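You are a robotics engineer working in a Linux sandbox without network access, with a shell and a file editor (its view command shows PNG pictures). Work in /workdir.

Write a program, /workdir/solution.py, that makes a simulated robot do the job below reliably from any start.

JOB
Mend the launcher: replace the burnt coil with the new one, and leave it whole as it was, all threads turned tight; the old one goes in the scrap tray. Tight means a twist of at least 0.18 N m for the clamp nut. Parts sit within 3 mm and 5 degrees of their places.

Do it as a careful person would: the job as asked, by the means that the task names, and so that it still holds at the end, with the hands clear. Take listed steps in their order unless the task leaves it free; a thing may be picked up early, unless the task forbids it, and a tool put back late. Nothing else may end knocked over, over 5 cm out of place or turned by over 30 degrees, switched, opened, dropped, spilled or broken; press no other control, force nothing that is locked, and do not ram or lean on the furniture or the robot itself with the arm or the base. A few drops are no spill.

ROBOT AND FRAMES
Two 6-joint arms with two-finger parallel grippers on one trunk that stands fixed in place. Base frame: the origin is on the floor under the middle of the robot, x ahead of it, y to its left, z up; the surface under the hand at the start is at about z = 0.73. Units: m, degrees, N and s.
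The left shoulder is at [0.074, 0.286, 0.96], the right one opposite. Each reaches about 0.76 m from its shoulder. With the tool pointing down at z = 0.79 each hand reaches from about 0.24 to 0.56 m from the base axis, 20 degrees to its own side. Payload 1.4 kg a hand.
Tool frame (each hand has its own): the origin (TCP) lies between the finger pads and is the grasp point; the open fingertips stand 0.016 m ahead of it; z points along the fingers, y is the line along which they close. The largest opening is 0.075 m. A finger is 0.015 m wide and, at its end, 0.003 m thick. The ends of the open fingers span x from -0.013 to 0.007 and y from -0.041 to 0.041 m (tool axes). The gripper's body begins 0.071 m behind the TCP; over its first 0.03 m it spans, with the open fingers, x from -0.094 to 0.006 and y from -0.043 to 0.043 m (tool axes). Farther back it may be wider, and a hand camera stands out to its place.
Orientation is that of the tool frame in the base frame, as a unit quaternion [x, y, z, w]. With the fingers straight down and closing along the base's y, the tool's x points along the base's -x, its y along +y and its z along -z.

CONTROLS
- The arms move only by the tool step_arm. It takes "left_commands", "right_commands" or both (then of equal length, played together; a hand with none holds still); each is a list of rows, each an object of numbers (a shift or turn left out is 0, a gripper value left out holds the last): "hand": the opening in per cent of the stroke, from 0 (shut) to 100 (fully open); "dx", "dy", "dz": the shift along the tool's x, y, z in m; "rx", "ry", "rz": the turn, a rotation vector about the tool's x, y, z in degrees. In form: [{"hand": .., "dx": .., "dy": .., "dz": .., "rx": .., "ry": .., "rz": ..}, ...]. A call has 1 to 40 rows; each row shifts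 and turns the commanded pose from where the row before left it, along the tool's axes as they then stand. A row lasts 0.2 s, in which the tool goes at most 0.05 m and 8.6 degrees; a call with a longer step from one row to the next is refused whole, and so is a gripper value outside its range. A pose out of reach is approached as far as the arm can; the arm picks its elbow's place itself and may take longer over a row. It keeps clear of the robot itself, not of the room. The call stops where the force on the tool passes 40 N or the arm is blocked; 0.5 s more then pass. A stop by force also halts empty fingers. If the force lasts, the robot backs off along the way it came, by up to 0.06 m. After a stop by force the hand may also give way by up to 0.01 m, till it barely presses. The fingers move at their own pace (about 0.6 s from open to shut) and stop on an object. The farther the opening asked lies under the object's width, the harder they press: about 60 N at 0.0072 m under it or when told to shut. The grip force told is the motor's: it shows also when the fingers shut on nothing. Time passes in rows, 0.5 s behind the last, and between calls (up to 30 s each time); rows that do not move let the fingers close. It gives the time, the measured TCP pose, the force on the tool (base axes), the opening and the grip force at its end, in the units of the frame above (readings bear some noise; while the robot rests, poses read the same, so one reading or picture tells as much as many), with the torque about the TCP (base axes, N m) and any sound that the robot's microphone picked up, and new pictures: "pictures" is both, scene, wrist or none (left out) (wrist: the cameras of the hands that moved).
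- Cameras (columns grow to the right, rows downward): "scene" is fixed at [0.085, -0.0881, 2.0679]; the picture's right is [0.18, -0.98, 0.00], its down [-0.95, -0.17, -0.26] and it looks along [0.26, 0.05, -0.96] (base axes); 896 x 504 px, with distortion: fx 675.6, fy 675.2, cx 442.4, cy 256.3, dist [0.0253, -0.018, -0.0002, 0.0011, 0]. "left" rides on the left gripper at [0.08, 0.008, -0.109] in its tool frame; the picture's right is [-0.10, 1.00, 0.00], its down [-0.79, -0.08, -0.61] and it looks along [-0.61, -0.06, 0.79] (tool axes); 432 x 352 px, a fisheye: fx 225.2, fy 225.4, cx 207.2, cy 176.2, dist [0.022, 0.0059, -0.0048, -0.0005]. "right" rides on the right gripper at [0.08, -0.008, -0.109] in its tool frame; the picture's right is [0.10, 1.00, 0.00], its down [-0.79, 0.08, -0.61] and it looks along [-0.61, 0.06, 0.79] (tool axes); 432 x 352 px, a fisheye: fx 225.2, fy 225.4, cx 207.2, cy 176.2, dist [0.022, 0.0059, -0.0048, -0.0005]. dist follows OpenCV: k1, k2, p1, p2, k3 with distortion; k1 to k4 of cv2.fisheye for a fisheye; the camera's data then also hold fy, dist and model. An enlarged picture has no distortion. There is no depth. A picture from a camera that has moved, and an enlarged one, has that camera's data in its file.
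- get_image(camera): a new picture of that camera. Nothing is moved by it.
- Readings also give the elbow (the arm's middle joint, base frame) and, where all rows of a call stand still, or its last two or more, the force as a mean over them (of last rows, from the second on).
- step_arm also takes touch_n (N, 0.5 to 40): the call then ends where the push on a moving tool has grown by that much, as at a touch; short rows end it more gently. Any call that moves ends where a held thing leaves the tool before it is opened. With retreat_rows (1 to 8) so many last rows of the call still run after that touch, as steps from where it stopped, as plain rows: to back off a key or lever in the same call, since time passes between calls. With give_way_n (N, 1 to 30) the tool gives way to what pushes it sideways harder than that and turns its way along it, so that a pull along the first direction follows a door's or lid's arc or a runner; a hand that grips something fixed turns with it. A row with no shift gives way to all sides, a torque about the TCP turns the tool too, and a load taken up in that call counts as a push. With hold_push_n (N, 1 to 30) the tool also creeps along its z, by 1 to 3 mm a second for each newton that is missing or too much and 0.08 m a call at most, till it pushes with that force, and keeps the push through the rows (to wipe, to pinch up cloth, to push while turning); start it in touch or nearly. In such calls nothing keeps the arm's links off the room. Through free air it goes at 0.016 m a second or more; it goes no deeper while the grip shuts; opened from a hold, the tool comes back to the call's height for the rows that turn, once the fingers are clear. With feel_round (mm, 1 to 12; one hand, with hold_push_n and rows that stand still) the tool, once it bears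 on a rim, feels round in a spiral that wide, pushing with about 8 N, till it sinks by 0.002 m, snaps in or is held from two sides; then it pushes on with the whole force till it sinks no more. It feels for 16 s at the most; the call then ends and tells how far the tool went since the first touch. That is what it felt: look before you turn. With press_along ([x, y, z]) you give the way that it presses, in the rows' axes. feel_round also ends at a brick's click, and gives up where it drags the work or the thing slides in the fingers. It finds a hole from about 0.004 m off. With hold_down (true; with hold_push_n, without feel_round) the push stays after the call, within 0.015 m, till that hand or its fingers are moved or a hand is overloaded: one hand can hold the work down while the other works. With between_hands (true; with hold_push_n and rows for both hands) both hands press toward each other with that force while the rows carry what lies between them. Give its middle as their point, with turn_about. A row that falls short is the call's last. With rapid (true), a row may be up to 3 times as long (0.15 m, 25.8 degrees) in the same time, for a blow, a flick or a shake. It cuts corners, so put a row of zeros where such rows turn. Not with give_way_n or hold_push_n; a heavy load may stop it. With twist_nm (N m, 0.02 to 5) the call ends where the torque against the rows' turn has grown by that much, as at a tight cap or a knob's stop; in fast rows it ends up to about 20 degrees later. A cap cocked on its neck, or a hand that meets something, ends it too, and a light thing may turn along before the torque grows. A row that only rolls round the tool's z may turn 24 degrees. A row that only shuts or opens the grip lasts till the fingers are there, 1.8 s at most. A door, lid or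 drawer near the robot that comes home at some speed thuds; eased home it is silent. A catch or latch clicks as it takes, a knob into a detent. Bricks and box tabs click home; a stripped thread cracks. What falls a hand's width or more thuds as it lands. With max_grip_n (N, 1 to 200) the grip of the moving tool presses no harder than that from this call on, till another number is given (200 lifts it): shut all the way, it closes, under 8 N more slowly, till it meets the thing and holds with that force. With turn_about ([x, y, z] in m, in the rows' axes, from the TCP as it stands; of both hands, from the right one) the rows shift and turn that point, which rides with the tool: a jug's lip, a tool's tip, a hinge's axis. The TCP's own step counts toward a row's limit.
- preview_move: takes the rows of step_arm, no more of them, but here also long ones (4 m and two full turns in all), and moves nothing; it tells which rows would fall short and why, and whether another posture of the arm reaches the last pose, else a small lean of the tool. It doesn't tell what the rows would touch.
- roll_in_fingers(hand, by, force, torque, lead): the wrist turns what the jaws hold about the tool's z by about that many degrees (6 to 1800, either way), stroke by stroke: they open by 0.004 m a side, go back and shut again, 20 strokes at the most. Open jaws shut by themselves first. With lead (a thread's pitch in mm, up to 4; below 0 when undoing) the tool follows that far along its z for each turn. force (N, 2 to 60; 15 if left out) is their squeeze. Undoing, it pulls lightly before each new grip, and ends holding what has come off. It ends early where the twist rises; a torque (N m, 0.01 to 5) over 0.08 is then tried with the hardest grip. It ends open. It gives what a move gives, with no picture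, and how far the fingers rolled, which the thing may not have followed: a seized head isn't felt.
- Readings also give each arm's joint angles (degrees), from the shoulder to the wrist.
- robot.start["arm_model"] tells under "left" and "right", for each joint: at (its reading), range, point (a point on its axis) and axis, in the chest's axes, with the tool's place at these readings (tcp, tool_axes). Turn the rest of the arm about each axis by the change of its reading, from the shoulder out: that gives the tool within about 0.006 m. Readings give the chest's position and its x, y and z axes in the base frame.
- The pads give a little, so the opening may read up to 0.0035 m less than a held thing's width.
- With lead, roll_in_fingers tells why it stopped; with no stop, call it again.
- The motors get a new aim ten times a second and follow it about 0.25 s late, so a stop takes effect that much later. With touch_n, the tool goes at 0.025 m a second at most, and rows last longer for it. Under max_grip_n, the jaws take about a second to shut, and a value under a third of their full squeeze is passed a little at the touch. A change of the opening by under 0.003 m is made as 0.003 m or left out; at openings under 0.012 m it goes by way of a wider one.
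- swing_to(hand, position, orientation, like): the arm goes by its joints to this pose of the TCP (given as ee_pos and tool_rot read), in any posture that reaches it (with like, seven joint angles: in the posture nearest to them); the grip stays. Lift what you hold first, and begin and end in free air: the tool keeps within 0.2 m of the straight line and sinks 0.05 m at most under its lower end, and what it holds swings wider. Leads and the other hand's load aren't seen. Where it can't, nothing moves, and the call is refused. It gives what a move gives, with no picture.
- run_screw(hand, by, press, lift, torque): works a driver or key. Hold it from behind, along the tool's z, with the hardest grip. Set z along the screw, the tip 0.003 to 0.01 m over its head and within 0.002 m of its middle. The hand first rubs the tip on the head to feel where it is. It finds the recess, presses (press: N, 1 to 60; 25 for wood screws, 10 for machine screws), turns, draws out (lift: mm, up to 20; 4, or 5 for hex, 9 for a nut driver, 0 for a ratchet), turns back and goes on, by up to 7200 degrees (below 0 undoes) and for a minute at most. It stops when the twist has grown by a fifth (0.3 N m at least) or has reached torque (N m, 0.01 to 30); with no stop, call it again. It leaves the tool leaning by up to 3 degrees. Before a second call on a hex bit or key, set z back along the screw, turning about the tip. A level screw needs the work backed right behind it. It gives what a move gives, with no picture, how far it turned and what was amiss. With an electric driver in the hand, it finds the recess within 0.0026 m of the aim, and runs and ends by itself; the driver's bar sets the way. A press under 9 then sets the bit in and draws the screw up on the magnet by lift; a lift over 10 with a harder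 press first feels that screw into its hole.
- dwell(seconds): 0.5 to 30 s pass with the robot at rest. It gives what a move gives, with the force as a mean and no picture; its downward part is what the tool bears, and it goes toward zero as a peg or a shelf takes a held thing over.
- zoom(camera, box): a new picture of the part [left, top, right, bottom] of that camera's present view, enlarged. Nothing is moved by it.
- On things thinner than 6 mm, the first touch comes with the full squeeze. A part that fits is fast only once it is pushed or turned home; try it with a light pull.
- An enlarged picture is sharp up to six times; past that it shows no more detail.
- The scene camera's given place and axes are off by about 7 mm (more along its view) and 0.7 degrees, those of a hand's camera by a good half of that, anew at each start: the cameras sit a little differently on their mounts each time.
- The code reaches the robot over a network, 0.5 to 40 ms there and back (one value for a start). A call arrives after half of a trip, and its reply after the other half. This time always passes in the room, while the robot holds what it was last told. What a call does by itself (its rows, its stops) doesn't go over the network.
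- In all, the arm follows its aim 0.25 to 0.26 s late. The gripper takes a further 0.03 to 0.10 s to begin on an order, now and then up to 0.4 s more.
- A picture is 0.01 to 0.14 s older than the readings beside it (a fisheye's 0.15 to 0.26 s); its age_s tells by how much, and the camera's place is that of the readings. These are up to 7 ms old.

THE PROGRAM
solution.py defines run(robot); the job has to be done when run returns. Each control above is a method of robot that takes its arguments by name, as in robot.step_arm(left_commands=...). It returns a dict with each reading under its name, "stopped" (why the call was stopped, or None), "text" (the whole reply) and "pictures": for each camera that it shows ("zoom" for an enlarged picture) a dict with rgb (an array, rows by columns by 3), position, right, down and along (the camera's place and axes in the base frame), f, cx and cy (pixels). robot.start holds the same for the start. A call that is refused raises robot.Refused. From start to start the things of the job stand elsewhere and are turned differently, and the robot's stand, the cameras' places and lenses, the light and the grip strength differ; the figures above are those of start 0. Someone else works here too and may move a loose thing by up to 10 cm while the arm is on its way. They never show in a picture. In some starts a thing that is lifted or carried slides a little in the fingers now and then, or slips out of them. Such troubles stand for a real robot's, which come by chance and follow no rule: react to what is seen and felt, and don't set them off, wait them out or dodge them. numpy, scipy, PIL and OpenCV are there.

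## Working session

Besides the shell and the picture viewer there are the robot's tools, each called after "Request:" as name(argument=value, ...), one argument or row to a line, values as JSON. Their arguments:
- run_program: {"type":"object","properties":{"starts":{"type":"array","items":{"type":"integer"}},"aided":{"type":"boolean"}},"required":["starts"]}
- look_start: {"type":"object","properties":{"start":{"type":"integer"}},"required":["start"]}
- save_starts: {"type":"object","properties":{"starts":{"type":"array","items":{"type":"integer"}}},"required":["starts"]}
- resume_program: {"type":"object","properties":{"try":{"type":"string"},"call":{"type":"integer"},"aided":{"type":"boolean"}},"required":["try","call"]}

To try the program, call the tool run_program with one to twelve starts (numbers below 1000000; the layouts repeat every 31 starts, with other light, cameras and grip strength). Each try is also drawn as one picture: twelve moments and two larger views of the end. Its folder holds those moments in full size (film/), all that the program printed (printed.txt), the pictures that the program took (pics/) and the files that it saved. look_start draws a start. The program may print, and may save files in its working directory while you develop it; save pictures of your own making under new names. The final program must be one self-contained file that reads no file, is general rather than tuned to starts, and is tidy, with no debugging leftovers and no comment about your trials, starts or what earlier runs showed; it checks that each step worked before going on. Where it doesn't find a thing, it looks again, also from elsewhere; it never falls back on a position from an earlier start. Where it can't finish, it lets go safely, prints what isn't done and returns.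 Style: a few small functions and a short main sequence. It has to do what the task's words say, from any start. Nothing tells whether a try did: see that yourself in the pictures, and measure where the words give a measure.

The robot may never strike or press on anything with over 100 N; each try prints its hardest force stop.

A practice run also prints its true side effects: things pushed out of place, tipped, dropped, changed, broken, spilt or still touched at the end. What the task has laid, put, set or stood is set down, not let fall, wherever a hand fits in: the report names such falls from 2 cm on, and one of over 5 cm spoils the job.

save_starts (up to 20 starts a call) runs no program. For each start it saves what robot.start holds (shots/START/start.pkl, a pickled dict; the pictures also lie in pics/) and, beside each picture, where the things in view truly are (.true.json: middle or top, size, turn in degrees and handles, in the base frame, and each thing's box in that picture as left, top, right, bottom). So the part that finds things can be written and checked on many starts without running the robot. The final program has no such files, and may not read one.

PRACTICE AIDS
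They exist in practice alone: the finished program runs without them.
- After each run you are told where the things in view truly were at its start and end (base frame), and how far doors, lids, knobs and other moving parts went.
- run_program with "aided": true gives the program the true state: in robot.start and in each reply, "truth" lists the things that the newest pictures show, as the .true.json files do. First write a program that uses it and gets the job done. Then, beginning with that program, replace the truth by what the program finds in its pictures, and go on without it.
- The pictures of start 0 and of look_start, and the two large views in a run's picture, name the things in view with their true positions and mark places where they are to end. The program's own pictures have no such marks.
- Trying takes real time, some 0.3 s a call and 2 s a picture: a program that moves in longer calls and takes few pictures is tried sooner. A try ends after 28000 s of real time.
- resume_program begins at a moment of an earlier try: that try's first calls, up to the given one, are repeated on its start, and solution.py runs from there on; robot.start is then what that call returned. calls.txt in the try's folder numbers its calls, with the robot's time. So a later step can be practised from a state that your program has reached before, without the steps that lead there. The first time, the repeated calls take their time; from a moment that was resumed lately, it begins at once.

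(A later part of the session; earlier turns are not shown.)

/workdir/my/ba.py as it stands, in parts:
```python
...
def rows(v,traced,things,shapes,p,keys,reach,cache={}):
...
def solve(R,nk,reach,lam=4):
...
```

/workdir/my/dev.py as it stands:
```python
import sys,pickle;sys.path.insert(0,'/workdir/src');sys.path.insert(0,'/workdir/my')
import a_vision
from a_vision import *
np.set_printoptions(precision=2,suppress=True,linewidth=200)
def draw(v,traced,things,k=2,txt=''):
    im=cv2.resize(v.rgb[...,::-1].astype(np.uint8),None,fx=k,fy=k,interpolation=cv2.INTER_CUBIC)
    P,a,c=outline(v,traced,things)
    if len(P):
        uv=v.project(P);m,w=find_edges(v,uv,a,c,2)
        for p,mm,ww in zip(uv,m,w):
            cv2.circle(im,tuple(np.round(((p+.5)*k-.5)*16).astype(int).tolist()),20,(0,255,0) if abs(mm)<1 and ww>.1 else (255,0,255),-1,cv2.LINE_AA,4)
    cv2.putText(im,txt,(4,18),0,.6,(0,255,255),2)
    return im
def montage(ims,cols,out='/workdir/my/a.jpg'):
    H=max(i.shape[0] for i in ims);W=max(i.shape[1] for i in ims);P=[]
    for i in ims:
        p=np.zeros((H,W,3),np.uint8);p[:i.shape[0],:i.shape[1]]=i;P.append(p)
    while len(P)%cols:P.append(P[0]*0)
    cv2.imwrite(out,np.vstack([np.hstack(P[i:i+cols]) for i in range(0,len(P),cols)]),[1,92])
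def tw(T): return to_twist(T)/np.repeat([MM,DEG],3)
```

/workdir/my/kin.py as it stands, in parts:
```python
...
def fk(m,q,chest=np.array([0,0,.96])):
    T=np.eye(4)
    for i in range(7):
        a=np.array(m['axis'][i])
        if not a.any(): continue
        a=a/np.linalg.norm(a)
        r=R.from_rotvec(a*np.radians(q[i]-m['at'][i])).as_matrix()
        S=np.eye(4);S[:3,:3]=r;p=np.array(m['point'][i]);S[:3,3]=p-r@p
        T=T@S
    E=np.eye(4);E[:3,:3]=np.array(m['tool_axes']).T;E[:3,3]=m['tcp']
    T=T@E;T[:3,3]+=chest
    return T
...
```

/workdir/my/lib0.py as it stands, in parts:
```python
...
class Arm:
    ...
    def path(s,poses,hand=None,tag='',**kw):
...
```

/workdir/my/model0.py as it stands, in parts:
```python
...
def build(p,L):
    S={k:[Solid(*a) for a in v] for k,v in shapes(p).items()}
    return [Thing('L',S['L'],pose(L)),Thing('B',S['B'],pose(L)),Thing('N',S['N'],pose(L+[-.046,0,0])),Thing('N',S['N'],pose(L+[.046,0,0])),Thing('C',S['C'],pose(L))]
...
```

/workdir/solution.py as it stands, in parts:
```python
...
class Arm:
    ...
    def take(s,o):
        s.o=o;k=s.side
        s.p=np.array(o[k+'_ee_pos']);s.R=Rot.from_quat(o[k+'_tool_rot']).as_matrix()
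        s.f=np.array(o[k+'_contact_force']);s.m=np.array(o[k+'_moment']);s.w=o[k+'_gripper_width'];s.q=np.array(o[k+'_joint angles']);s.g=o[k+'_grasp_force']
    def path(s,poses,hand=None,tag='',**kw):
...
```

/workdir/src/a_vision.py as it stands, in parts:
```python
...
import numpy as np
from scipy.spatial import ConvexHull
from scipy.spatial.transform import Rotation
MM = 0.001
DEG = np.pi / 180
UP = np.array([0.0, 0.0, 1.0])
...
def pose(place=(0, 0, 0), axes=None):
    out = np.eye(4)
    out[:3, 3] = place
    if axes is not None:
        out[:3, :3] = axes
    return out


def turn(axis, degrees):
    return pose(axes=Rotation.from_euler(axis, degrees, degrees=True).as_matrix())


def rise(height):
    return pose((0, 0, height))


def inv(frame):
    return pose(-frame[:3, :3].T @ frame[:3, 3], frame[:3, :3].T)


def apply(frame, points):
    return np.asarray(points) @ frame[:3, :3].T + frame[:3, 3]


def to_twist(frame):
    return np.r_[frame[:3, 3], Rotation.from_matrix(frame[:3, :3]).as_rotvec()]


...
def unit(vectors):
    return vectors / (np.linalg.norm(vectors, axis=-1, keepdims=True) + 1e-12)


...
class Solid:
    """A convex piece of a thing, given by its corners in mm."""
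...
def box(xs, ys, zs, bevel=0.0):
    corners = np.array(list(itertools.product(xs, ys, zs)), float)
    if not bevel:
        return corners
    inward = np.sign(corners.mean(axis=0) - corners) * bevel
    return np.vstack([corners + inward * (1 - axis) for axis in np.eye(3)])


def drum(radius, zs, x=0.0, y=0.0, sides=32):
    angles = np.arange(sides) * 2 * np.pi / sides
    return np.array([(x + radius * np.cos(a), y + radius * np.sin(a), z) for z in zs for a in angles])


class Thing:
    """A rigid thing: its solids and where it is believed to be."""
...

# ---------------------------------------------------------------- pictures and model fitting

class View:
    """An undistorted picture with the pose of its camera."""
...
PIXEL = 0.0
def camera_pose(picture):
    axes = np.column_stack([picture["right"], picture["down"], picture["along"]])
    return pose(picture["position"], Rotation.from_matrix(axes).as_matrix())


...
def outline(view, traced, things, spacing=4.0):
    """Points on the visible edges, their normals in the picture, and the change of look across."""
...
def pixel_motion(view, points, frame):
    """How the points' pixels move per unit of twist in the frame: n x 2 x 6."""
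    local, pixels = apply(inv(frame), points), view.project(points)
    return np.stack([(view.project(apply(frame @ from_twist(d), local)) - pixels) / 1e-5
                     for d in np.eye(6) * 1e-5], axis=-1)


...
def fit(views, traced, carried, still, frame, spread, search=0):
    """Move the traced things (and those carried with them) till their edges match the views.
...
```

View /workdir/my/a.jpg

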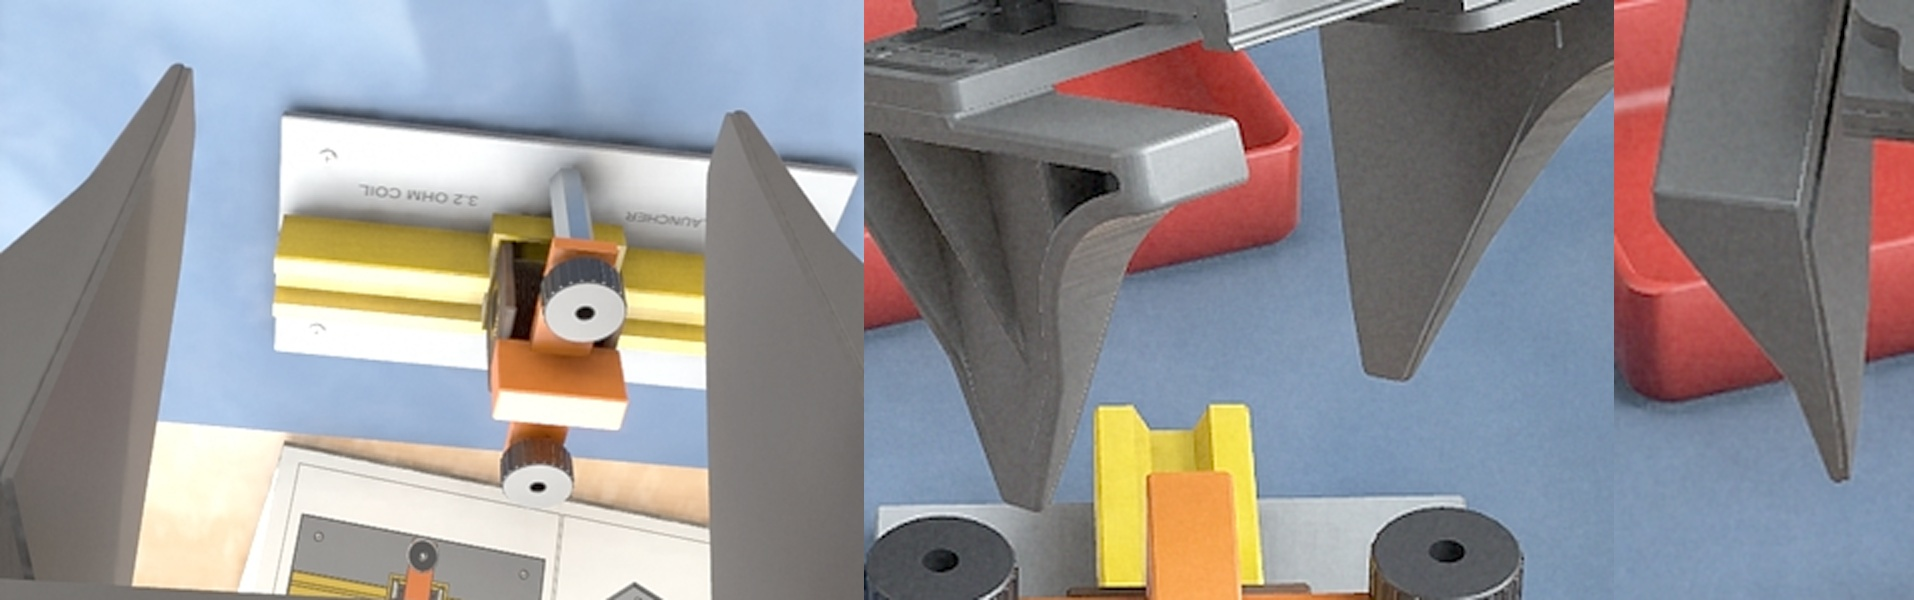

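```bash
cd /workdir; cat > my/fing.py <<'E'
from ba import *
F0=dict(a0=6.5,b0=-2,t0=2.5,z1=-12,a1=7,b1=-19,t1=10,a2=7,b2=-40,t2=26,g0=0,g1=0,g2=0)
def fshapes(p):
    g=type('P',(),p);out={}
    for n,s in (('fm',-1),('fp',1)):
        sec=lambda a,b,t,z,gg:[(x,s*y,z) for x in(a,b) for y in(gg,t)]
        S=[sec(g.a0,g.b0,g.t0,16,g.g0),sec(g.a1,g.b1,g.t1,g.z1,g.g1),sec(g.a2,g.b2,g.t2,-36,g.g2),sec(8,-60,30,-75,0)]
        out[n]=[(S[0]+S[1],'black',1),(S[1]+S[2],'black',1),(S[2]+S[3],'black',0)]
    return out
def fbuild(p,T,w):
    S=fshapes(p);return [Thing(n,[Solid(*a) for a in S[n]],T@pose((0,s*w/2,0))) for n,s in (('fm',-1),('fp',1))]
E
cat > /tmp/a.py <<'E'
import sys,time;sys.path.insert(0,'my')
from fing import *
_,poses=pickle.load(open('my/ba1.pkl','rb'));poses={(s,t):P for s,t,P in poses}
p=dict(F0);keys=[k for k in p if k!='a0']
G=[]
for s in (5,13,17):
    log={e['tag']:e for e in pickle.load(open(f'runs/005_start{s}/log.pkl','rb')) if e['kind']=='pic'}
    e=log['h1w'];M=inv(pose(e['p'],e['R']))@camera_pose(e['c'])
    for t in ('rf','h0w','h1w','h2w','h3w'): e=log[t];print(s,t,tw(inv(M)@inv(pose(e['p'],e['R']))@camera_pose(e['c'])))
    V=[View(log[t]['c'],M) for t in('rf','h1w','h0w')]
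    for i in range(6):
        if (s,i)==(13,4):continue
        tool=poses[s,f'h{i}n']@inv(M)
        V.append(View(log[f's{i}']['c'],inv(tool)@poses[s,'s_mid']))
    G.append([s,V,np.eye(4),e['w']])
for it,reach in enumerate([6,5,4,3,2.5,2,2,2]):
    R=[]
    for g in G:
        s,V,T,w=g
        if it==0:
            D,q,I=fit(V[:1],fbuild(p,T,w),[],[],V[0].pose,[5,5,5,.4,.4,.4],search=50);T=D@T
        D,q,I=fit(V,fbuild(p,T,w),[],[],V[0].pose,[5,5,5,.03,.03,.03]);T=g[2]=D@T
        F=fbuild(p,T,w);rr=[]
        for v in V:
            try: r=rows(v,F,F,fshapes,p,keys,reach)
            except Exception as ex: continue
            P,a,c=outline(v,F,F)
            rr.append((r[0],np.einsum('ni,nij->nj',r[5],pixel_motion(v,r[6],T))[:,:3],r[2],r[3]*c.any(1)))
        R.append([np.concatenate(x) for x in zip(*rr)])
        if it in(0,7):print(s,q,tw(T))
    dp=solve(R,len(keys),reach)
    for k,d in zip(keys,dp):p[k]+=d
print(' '.join(f'{k}={p[k]:.2f}' for k in keys))
ims=[]
for s,V,T,w in (G[0],G[2]):
    F=fbuild(p,T,w);ims+=[draw(V[0],F,F,1.1)]+[draw(v,F,F,1.4)[:475,400:875] for v in V[4:7]]
montage(ims,4)
E
python3 /tmp/a.py
```

```text
5 rf [ 0.13 -0.04 -0.03 -0.07 -0.01 -0.01]
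5 h0w [ 0.31 -0.15  0.11 -0.07 -0.09 -0.07]
5 h1w [ 0. -0. -0. -0. -0. -0.]
5 h2w [ 0.13  0.11  0.05  0.08 -0.06 -0.03]
5 h3w [ 0.19 -0.02 -0.04 -0.08 -0.13 -0.01]
13 rf [-0.11  0.17  0.11  0.06  0.12  0.04]
13 h0w [-0.31 -0.13  0.16 -0.01  0.01 -0.08]
13 h1w [ 0.  0. -0. -0.  0. -0.]
13 h2w [ 0.04 -0.05 -0.03  0.12  0.04 -0.06]
13 h3w [-0.02  0.14 -0.11  0.02  0.   -0.17]
17 rf [-0.12  0.2   0.15 -0.13 -0.04  0.11]
17 h0w [ 0.15  0.04  0.   -0.06 -0.08 -0.01]
17 h1w [ 0. -0. -0.  0.  0.  0.]
17 h2w [ 0.18 -0.05 -0.02 -0.08 -0.08  0.09]
17 h3w [-0.49  0.46 -0.23 -0.11  0.02  0.07]
5 0.20135593220338982 [-1.33 -0.08  1.86 -0.21  0.02  0.24]
13 0.1715145436308927 [-2.66  3.21 -8.55  0.03 -0.08 -0.08]
17 0.20347003154574134 [ 4.28  6.4  -2.05 -0.15  0.01 -0.03]
5 0.5578734858681023 [-0.35 -0.08 -0.67 -0.1   0.01  0.11]
13 0.2870544090056285 [-3.44  1.89 -3.43 -0.02 -0.1  -0.03]
17 0.5728451563691839 [ 8.34  6.62 -4.38 -0.1   0.05  0.07]
b0=-5.08 t0=2.97 z1=-10.54 a1=7.26 b1=-28.89 t1=6.87 a2=6.11 b2=-50.91 t2=18.54 g0=-0.01 g1=0.90 g2=2.39
```

View /workdir/my/a.jpg

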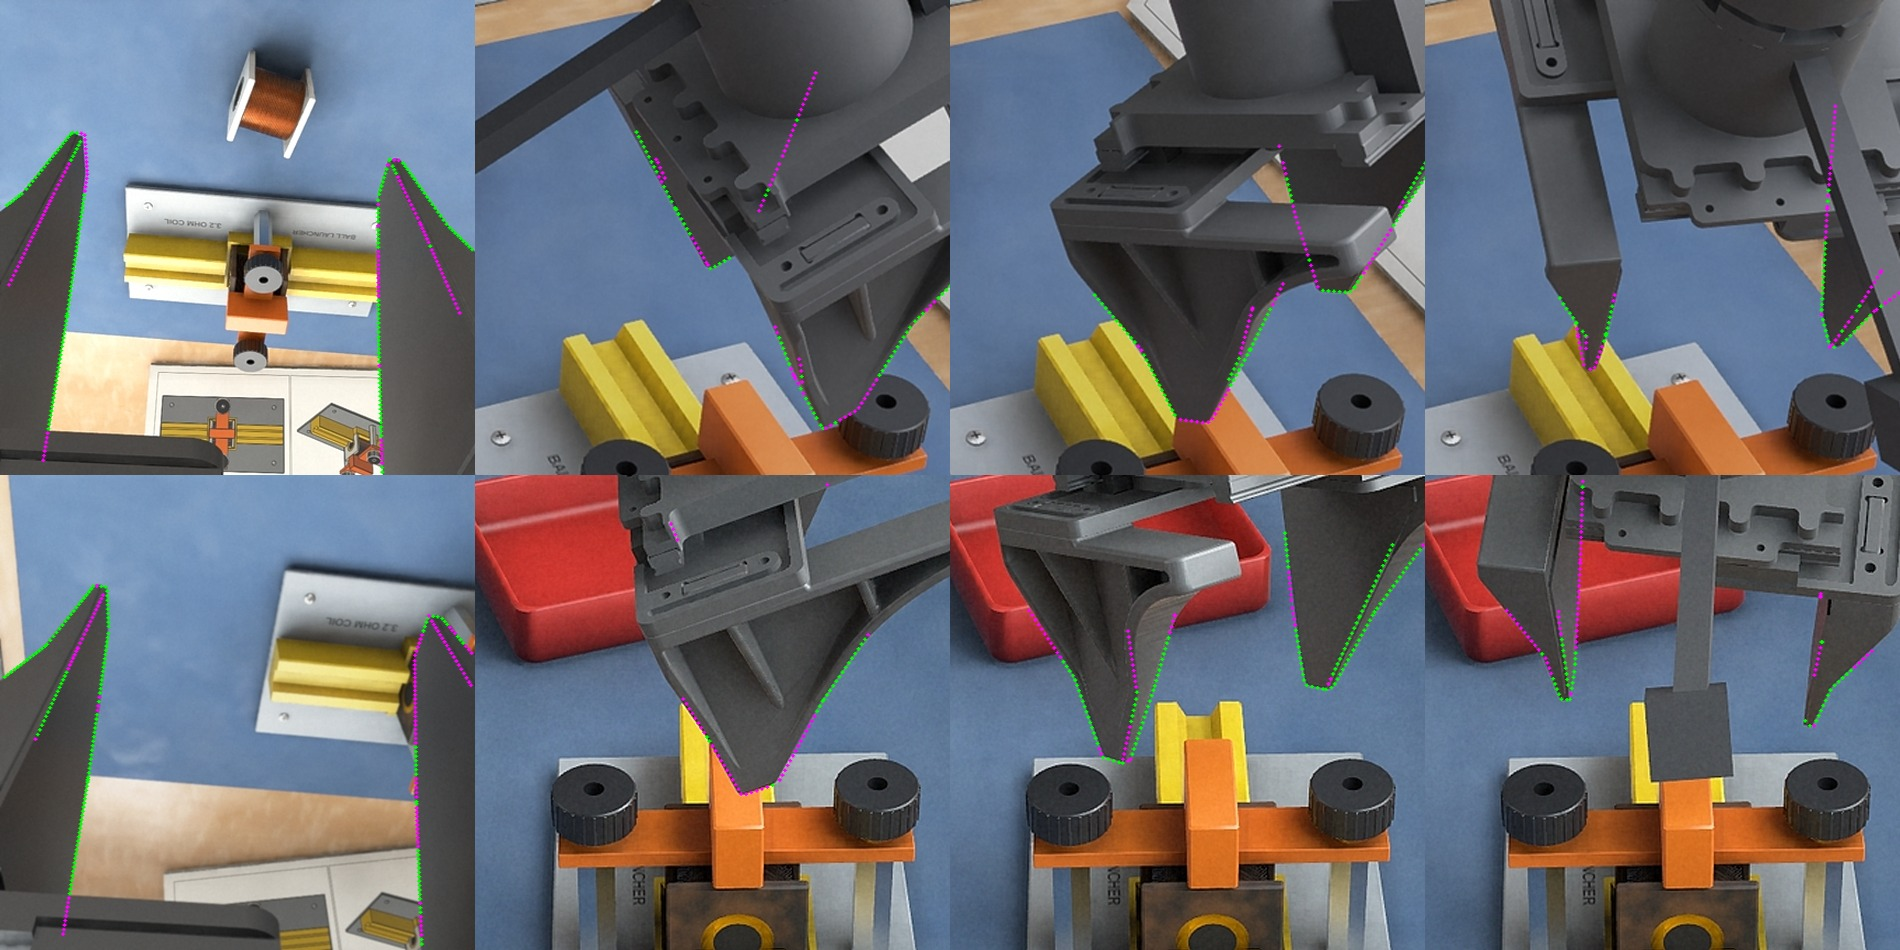

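```bash
cd /workdir
cat > src/b_models.py <<'E'


# ---------------------------------------------------------------- the things (sizes in mm)

def launcher_solids():
    """Origin on the table under the coil's seat; the rails run along y, the posts stand on x."""
    solids = [Solid(box((-62, 62), (-110, 110), (3, 7), 0.5), "steel")]
    for s in (-1, 1):
        ys = (26 * s, 108 * s)
        solids += [Solid([(t * x, y, z) for y in ys for x, z in ((16, 7), (16, 33), (8, 33), (4.5, 26.5), (4.5, 7))],
                         "yellow") for t in (-1, 1)]
        solids += [Solid(box((-4.5, 4.5), ys, (7, 26.5)), "yellow"),
                   Solid(box((-27, 27), (23.5 * s, 26 * s), (7, 20)), "yellow"),
                   Solid(box((24.5 * s, 27 * s), (-26, 26), (7, 20)), "yellow"),
                   Solid(drum(7, (7, 56.6), 46 * s, sides=12), "steel", traced=False),
                   Solid(drum(3, (56.6, 72), 46 * s, sides=12), "steel", traced=False)]
    return solids + [Solid(box((-24.5, 24.5), (-23.5, 23.5), (7, 10)), "yellow", traced=False)]


def bridge_solids():
    return [Solid(box((-58, 58), (-11, 11), (-13, -7), 0.45), "orange"),
            Solid(box((-8, 8), (-23, 23), (-13, 13), 0.9), "orange")]


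def nut_solids():
    knob = np.vstack([drum(14, (-3, 7.5), sides=24), drum(13.2, (-4, 9), sides=24)])
    return [Solid(knob, "black"), Solid(drum(9, (-9, -4), sides=20), "black"),
            Solid(drum(3.3, (-9.02, 9.02), sides=16), "hole")]


def coil_solids(flange, wire):
    """The bore runs along y."""
    return [Solid(box((-23, 23), (19 * s, 22 * s), (-23, 23), 0.7), flange) for s in (-1, 1)] + [
        Solid(drum(20, (-19, 19), sides=24)[:, [0, 2, 1]], wire)]


def finger_solids(opening):
    """Both fingers in the tool frame; each section is (z, least x, most x, inner y, outer y)."""
    sections = [(16, -5.1, 6.5, 0, 3), (-10.5, -28.9, 7.3, 0.9, 6.9), (-36, -50.9, 6.1, 2.4, 18.5),
                (-50, -85, 8, 0, 27), (-75, -90, 8, 0, 27)]
    half = opening / MM / 2
    return [Solid([(x, s * (half + y), z) for z, *span in pair for x in span[:2] for y in span[2:]], "black", i < 2)
            for s in (-1, 1) for i, pair in enumerate(zip(sections, sections[1:]))] + [
        Solid(box((-94, 8), (-60, 60), (-130, -58)), "black", traced=False)]
E
cat > src/c_arm.py <<'E'


# ---------------------------------------------------------------- the arms

JOINTS = [0, 1, 3, 4, 5, 6]
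STROKE = 75 * MM
LEAN = 25


def grip_at(frame, lean=LEAN):
    """Tool pose whose pads close along the frame's y on its origin, the wrist leaning back to -x."""
    return frame @ turn("y", 180 - lean) @ rise(-9 * MM)


def difference(to, start):
    """Shift and rotation vector from one pose to another, in base axes."""
    return np.r_[to[:3, 3] - start[:3, 3], Rotation.from_matrix(to[:3, :3] @ start[:3, :3].T).as_rotvec()]


def displaced(start, change):
    return pose(start[:3, 3] + change[:3], Rotation.from_rotvec(change[3:]).as_matrix() @ start[:3, :3])


class Arm:
    """One arm. Poses are true ones: what its camera has seen teaches it the error of its readings."""

    def __init__(self, robot, side):
        self.robot, self.side = robot, side
        model = robot.start["arm_model"][side]
        chest = pose(robot.start["chest position"], np.transpose(robot.start["chest axes"]))
        self.home = np.radians(model["at"])[JOINTS]
        self.limits = np.radians(model["range"])[JOINTS]
        self.pivots = apply(chest, model["point"])[JOINTS]
        self.axes = unit(np.array(model["axis"])[JOINTS] @ chest[:3, :3].T)
        self.flange = chest @ pose(model["tcp"], np.transpose(model["tool_axes"]))
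        self.joints, self.travel = self.home, np.zeros(6)
        self.take_in(robot.start)
        self.aim = self.read
        self.lens = robot.start["pictures"][side]
        self.mount = inv(self.read) @ camera_pose(self.lens)
        self.lessons, self.weights = [], None
        self.load, self.load_pose = None, None

    def take_in(self, reply):
        def get(name):
            return np.array(reply[f"{self.side}_{name}"])

        self.reply = reply
        self.read = pose(get("ee_pos"), Rotation.from_quat(get("tool_rot")).as_matrix())
        self.force, self.moment, self.opening = get("contact_force"), get("moment"), float(get("gripper_width"))
        joints = np.radians(get("joint angles"))[JOINTS]
        self.joints, self.travel = joints, self.travel + np.abs(joints - self.joints)

    def forward(self, joints):
        """Tool pose and Jacobian at these joint angles."""
        chain, lines = np.eye(4), []
        swings = Rotation.from_rotvec(self.axes * (joints - self.home)[:, None]).as_matrix()
        for pivot, axis, swing in zip(self.pivots, self.axes, swings):
            lines.append((apply(chain, pivot), chain[:3, :3] @ axis))
            chain = chain @ pose(pivot - swing @ pivot, swing)
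        tool = chain @ self.flange
        pivots, axes = np.transpose(lines, (1, 0, 2))
        return tool, np.hstack([np.cross(axes, tool[:3, 3] - pivots), axes]).T

    def solve(self, tool):
        """Joint angles for a tool pose, and whether they reach it."""
        joints = np.radians([0, 40, 90, 30, 90, 0])
        for _ in range(25):
            now, jacobian = self.forward(joints)
            miss = difference(tool, now)
            if np.abs(miss).max() < 0.5 * MM:
                return joints, True
            step = np.linalg.solve(jacobian.T @ jacobian + 1e-4 * np.eye(6), jacobian.T @ miss)
            joints = np.clip(joints + step / max(1, np.abs(step).max() / 0.6), *self.limits.T)
        return joints, False

    def reaches(self, tool):
        """Whether the arm gets there with its elbow bent and its joints clear of their stops."""
        joints, reached = self.solve(tool)
        return reached and joints[2] > 36 * DEG and np.abs(self.limits.T - joints).min() > 6 * DEG

    def bearing(self, place):
        x, y = (place - self.pivots[0])[:2]
        return np.degrees(np.arctan2(y, x))

    def state(self, joints, travel):
        """How joint, base and mount errors show at the tool in this posture."""
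        tool, jacobian = self.forward(joints)
        base = np.zeros((6, 4))
        base[:3, :3] = np.diag([12, 12, 4]) * MM
        base[:, 3] = np.r_[np.cross(UP, tool[:3, 3] - (0.45, -0.1, 0)), UP] * 1.5 * DEG
        mount = np.kron(np.diag([1.5 * MM, 0.4 * DEG]), tool[:3, :3])
        return joints, travel, jacobian * DEG, np.hstack([base, mount])

    @staticmethod
    def covariance(a, b):
        """Covariance of the reading errors in two states: fixed offsets, sag and play."""
        alike = np.exp(-0.5 * np.sum(((a[0] - b[0]) / np.radians([120, 60, 80, 80, 80, 150])) ** 2))
        recent = np.exp(-np.abs(a[1] - b[1]).sum() / (40 * DEG))
        variance = np.square([1, 2, 2, 2, 1, 1]) + np.square([0.2, 0.6, 0.6, 0.6, 0.5, 0.4]) * alike
        variance = variance + np.square([0.1, 0.05, 0.05, 0.1, 0.1, 0.15]) * recent
        return (a[2] * variance) @ b[2].T + a[3] @ b[3].T

    def learn(self, tool, info):
        """Take in the true tool pose that the camera has just measured."""
        axes = np.kron(np.eye(2), tool[:3, :3])
        noise = axes @ (4 * np.linalg.inv(info) + np.diag(np.repeat([0.1 * MM, 0.07 * DEG], 3) ** 2)) @ axes.T
        self.lessons.append((self.state(self.joints, self.travel), difference(tool, self.read), noise))
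        if len(self.lessons) > 40:
            postures = np.array([lesson[0][0] for lesson in self.lessons])
            gaps = np.abs(postures[:, None] - postures).sum(axis=2) + 99 * np.tri(len(postures))
            del self.lessons[gaps.min(axis=1).argmin()]
        states, errors, noises = zip(*self.lessons)
        joint = np.block([[self.covariance(a, b) for b in states] for a in states]) + block_diag(*noises)
        self.weights = np.linalg.solve(joint, np.concatenate(errors)).reshape(-1, 6)

    def error(self, joints):
        if not self.lessons:
            return np.zeros(6)
        state = self.state(joints, self.travel + np.abs(joints - self.joints))
        return sum(self.covariance(state, lesson[0]) @ w for lesson, w in zip(self.lessons, self.weights))

    @property
    def tool(self):
        return displaced(self.read, self.error(self.joints))

    def reading_for(self, tool):
        """What the arm will read when the tool is truly there."""
        guess = displaced(tool, -self.error(self.joints))
        return displaced(tool, -self.error(self.solve(guess)[0]))

    def play(self, aims, hand=None, **options):
        """Run through commanded poses, a row each; returns why the arm stopped early, or None."""
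        for first in range(0, len(aims), 40):
            rows = []
            for aim in aims[first:first + 40]:
                step = to_twist(inv(self.aim) @ aim) / np.repeat([1, DEG], 3)
                rows.append(dict(zip(("dx", "dy", "dz", "rx", "ry", "rz"), step.tolist())))
                self.aim = aim
            if hand is not None:
                rows[0]["hand"] = float(np.clip(100 * hand / STROKE, 0, 100))
            self.take_in(self.robot.step_arm(**{f"{self.side}_commands": rows}, **options))
            if self.reply["stopped"]:
                self.aim = self.read
                return self.reply["stopped"]
        return None

    def move(self, *tools, pace=30 * MM, swing=8.0, **options):
        """Go in straight lines through true poses, at most `pace` and `swing` degrees a row."""
        aims = [self.aim]
        for tool in tools:
            start = aims[-1]
            change = difference(self.reading_for(tool), start)
            rows = int(max(np.linalg.norm(change[:3]) / pace, np.linalg.norm(change[3:]) / (swing * DEG))) + 1
            aims += [displaced(start, change * (i + 1) / rows) for i in range(rows)]
        return self.play(aims[1:], **options)

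    def settle(self, tool, within=0.6 * MM):
        """Nudge the command till the soft, sticky joints have really brought the tool there."""
        goal = self.reading_for(tool)
        for _ in range(8):
            miss = difference(goal, self.read)
            if np.linalg.norm(miss[:3] * (1, 1, 0.5)) < within and np.linalg.norm(miss[3:]) < 0.7 * DEG:
                return
            self.play([displaced(self.aim, 0.7 * np.clip(miss, -0.02, 0.02))])

    def grip(self, opening, newtons=200):
        self.play([self.aim], hand=opening, max_grip_n=newtons)

    def hand(self):
        return Thing("hand", finger_solids(self.opening), self.tool)

    def view(self, place, radius):
        """An enlarged picture of a ball of that radius from this hand's camera."""
        camera, lens = self.tool @ self.mount, self.lens
        x, y, z = apply(inv(camera), place)
        off_axis = np.hypot(x, y) + 1e-9
        middle = np.array([x, y]) * lens["f"] * np.arctan2(off_axis, z) / off_axis + (lens["cx"], lens["cy"])
        half = np.clip(lens["f"] * np.arctan(radius / np.hypot(off_axis, z)), 30, 150)
        size = np.array(lens["rgb"].shape[1::-1])
        middle = np.clip(middle, 20, size - 20)
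        corners = np.r_[np.maximum(middle - half, 0), np.minimum(middle + half, size)]
        reply = self.robot.zoom(camera=self.side, box=corners.astype(int).tolist())
        return View(reply["pictures"]["zoom"], camera)
E
sed -i 's/^from scipy.spatial import ConvexHull/from scipy.linalg import block_diag\nfrom scipy.spatial import ConvexHull/' src/a_vision.py
cat > my/dbg.py <<'E'


# ---- development logging
import pickle, time
np.set_printoptions(precision=2,suppress=True,linewidth=220)
LOG=[]
_f=open('log.txt','w')
def say(*a):
    print(*a,file=_f);_f.flush()
def mmdeg(v): return np.round(v/np.repeat([MM,DEG],3),1)
_play=Arm.play
def play(self,aims,hand=None,**o):
    r=_play(self,aims,hand,**o)
    say(f"   [{self.robot.n}] {self.side[0]} t={self.reply['t']:.0f} n={len(aims)} p={np.round(self.tool[:3,3]*1e3,1)} lag={mmdeg(difference(self.read,aims[-1]))} f={self.force} m={self.moment} w={self.opening*1e3:.1f} g={self.reply[self.side+'_grasp_force']} {o or ''} {r or ''}",*[l for l in self.reply['text'].split('\n') if not l.startswith(('t:','left','right','chest','stopped'))])
    return r
Arm.play=play
class Spy:
    def __init__(s,r): s.r=r;s.n=0;s.start=r.start;s.Refused=r.Refused;s.truth=r.start.get('truth')
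    def __getattr__(s,k):
        def call(**a):
            o=getattr(s.r,k)(**a);s.n+=1
            if o.get('truth'): s.truth=o['truth']
            return o
        return call
def true(robot,name): return [(t['centre'],t['yaw'],t['tilt']) for t in robot.truth or [] if t['name']==name and 'centre' in t]
def scene_zoom(robot,tag,P,size):
    c=SCENE[0];d=np.array(P)-c['position'];z=d@c['along'];u=c['cx']+c['f']*(d@c['right'])/z;v=c['cy']+c['f']*(d@c['down'])/z;h=size*c['f']/z
    c=robot.zoom(camera='scene',box=[int(b) for b in (u-h,v-h*.5625,u+h,v+h*.5625)])['pictures']['zoom']
    cv2.imwrite(tag+'.png',c['rgb'][...,::-1]);LOG.append(dict(kind='scene',tag=tag,c=c))
SCENE=[]
def keep(tag,v,arm=None,**k):
    LOG.append(dict(kind='view',tag=tag,c=dict(rgb=v.rgb.astype(np.uint8),f=v.f,cx=v.centre[0]-PIXEL,cy=v.centre[1]-PIXEL),pose=v.pose.copy(),**(dict(read=arm.read,w=arm.opening,mount=arm.mount,q=arm.joints,travel=arm.travel,side=arm.side,n=arm.robot.n) if arm else {}),**k))
def save(): pickle.dump(LOG,open('log.pkl','wb'))
E
cat > my/exp1.py <<'E'
def run(robot):
    robot=Spy(robot);SCENE.append(robot.start['pictures']['scene'])
    a=Arm(robot,'right');b=Arm(robot,'left')
    L=np.array(true(robot,'launcher base')[0][0]);L[2]=.732;LP=pose(L)
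    LOG.append(dict(kind='start',L=L,start=robot.start))
    base=Thing('L',launcher_solids(),LP);br=Thing('B',bridge_solids(),LP@rise(.0696));nuts=[Thing('N',nut_solids(),LP@pose((s*.046,0,.0716))) for s in(-1,1)]
    old=Thing('C',coil_solids('soot','soot'),LP@rise(.033))
    def loc(tag,search=30):
        v=a.view(L+[0,0,.03],.12);t=a.tool
        D,q,I=fit([v],[base],[br,old]+nuts,[a.hand()],t,[8,8,8,4,4,4],search=search)
        v.pose=inv(D)@v.pose
        say('loc',tag,round(q,2),mmdeg(difference(inv(D)@t,t)),'tot',mmdeg(difference(inv(D)@t,a.read)),int(v.f))
        if q>.6:a.learn(inv(D)@t,I)
        keep(tag,v,a,info=I,found=q)
    def nutlook(tag,n):
        v=a.view(n.pose[:3,3],.03)
        D,q,I=fit([v],[n],[],[a.hand(),base,br,old],n.pose,[1,1,3,1,1,.01],search=20)
        n.pose=D@n.pose;keep(tag,v,a,thing=n.pose)
        say('nut',tag,round(q,2),mmdeg(difference(n.pose,LP)),true(robot,'clamp nut'))
    try:
        b.move(grip_at(pose((.3,.25,.95)),0))
        a.move(grip_at(pose(L+[-.2,0,.17]),0))
        V=[]
        for w in (.075,.045,.02):
            a.grip(w);v=a.view(apply(a.tool,[0,0,0]),.052);keep('fing',v,a);V.append((v,a.hand()))
        D,q,I=fit([V[0][0]],[V[0][1]],[],[],v.pose,[5,5,5,.4,.4,.4],search=50)
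        say('mount',q,mmdeg(to_twist(inv(v.pose)@inv(D)@v.pose)))
        a.mount=inv(a.tool)@inv(D)@v.pose
        a.move(grip_at(pose(L+[-.1,0,.14]),10),hand=.045);loc('first',70)
        n=nuts[0];az=a.bearing(n.pose[:3,3])
        at=lambda yaw,h=0:grip_at(pose(L+[-.046,0,0])@rise(n.pose[2,3]-L[2]+.0028+h)@turn('z',az+yaw))
        for yaw in (60,0,-60):
            a.move(at(yaw,.03));loc(f'y{yaw}')
        a.settle(at(-60,.02));loc('hover')
        a.move(at(-60),pace=.008);a.settle(at(-60));loc('down');nutlook('n0',n)
        scene_zoom(robot,'s0',n.pose[:3,3],.07)
        for i in range(6):
            a.grip(0,30);loc(f'grip{i}')
            a.move(*[at(y) for y in range(-44,61,8)],swing=8.5);loc(f'turned{i}')
            a.grip(.04);nutlook(f'n{i+1}',n)
            a.move(*[at(y) for y in range(44,-61,-8)],swing=8.5);a.settle(at(-60),.001)
        scene_zoom(robot,'s1',n.pose[:3,3],.07)
    finally: save()
E
cat > my/build.sh <<'E'
#!/bin/bash
cd /workdir
if [ -z "$1" ]; then cat src/[a-z]_*.py > solution.py; else cat src/[a-z]_*.py my/dbg.py "$@" > solution.py; fi
python3 -m py_compile solution.py; rm -rf __pycache__
E
chmod +x my/build.sh; my/build.sh my/exp1.py
```

```text
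(no output)
```

Request:
run_program(
  starts=[17],
  aided=true,
)

```text
start 17: the program ran to its end; ended at 85 s after 77 calls; force stops 0; side effects: none; picture: runs/006_start17/film.png
truly, at the start (base frame, m): new coil middle [0.274, -0.075, 0.755], turned 40.0 degrees; clamp bridge middle [0.46, -0.22, 0.802], turned -90.0 degrees; clamp nut middle [0.414, -0.22, 0.804], turned -90.0 degrees; clamp nut middle [0.506, -0.22, 0.804], turned -90.0 degrees; burnt coil middle [0.46, -0.22, 0.765], turned -90.0 degrees; scrap tray top [0.423, 0.02, 0.736], turned -162.0 degrees; scrap tray middle [0.423, 0.02, 0.746], turned -162.0 degrees; launcher base middle [0.46, -0.22, 0.768], turned -90.0 degrees; blue plug middle [0.242, 0.199, 0.738], turned 179.0 degrees; red plug middle [0.285, 0.214, 0.738], turned 179.0 degrees; yellow plug middle [0.201, 0.217, 0.738], turned 1.0 degrees; can capacitor middle [0.512, -0.553, 0.767], turned -120.0 degrees; can capacitor middle [0.512, -0.629, 0.767], turned -65.0 degrees; can capacitor middle [0.598, -0.557, 0.767], turned -50.0 degrees; black bus bar middle [0.44, -0.7, 0.745], turned 89.0 degrees; black plug middle [0.33, 0.359, 0.738], turned 1.0 degrees
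truly, at the end (base frame, m): new coil middle [0.274, -0.075, 0.755], turned 40.0 degrees; clamp bridge middle [0.46, -0.22, 0.802], turned -90.0 degrees; clamp nut middle [0.414, -0.22, 0.806], turned -89.0 degrees; clamp nut middle [0.506, -0.22, 0.804], turned -90.0 degrees; burnt coil middle [0.46, -0.22, 0.765], turned -90.0 degrees; scrap tray top [0.423, 0.02, 0.736], turned -162.0 degrees; launcher base middle [0.46, -0.22, 0.768], turned -90.0 degrees; red plug middle [0.285, 0.214, 0.738], turned 179.0 degrees; blue plug middle [0.242, 0.199, 0.738], turned 179.0 degrees; yellow plug middle [0.201, 0.217, 0.738], turned 1.0 degrees; scrap tray middle [0.423, 0.02, 0.746], turned -162.0 degrees; black plug middle [0.33, 0.359, 0.738], turned 1.0 degrees; leaflet middle [0.73, -0.158, 0.863], turned -75.0 degrees; can capacitor middle [0.512, -0.553, 0.767], turned -120.0 degrees; can capacitor middle [0.598, -0.557, 0.767], turned -50.0 degrees; can capacitor middle [0.512, -0.629, 0.767], turned -65.0 degrees
```

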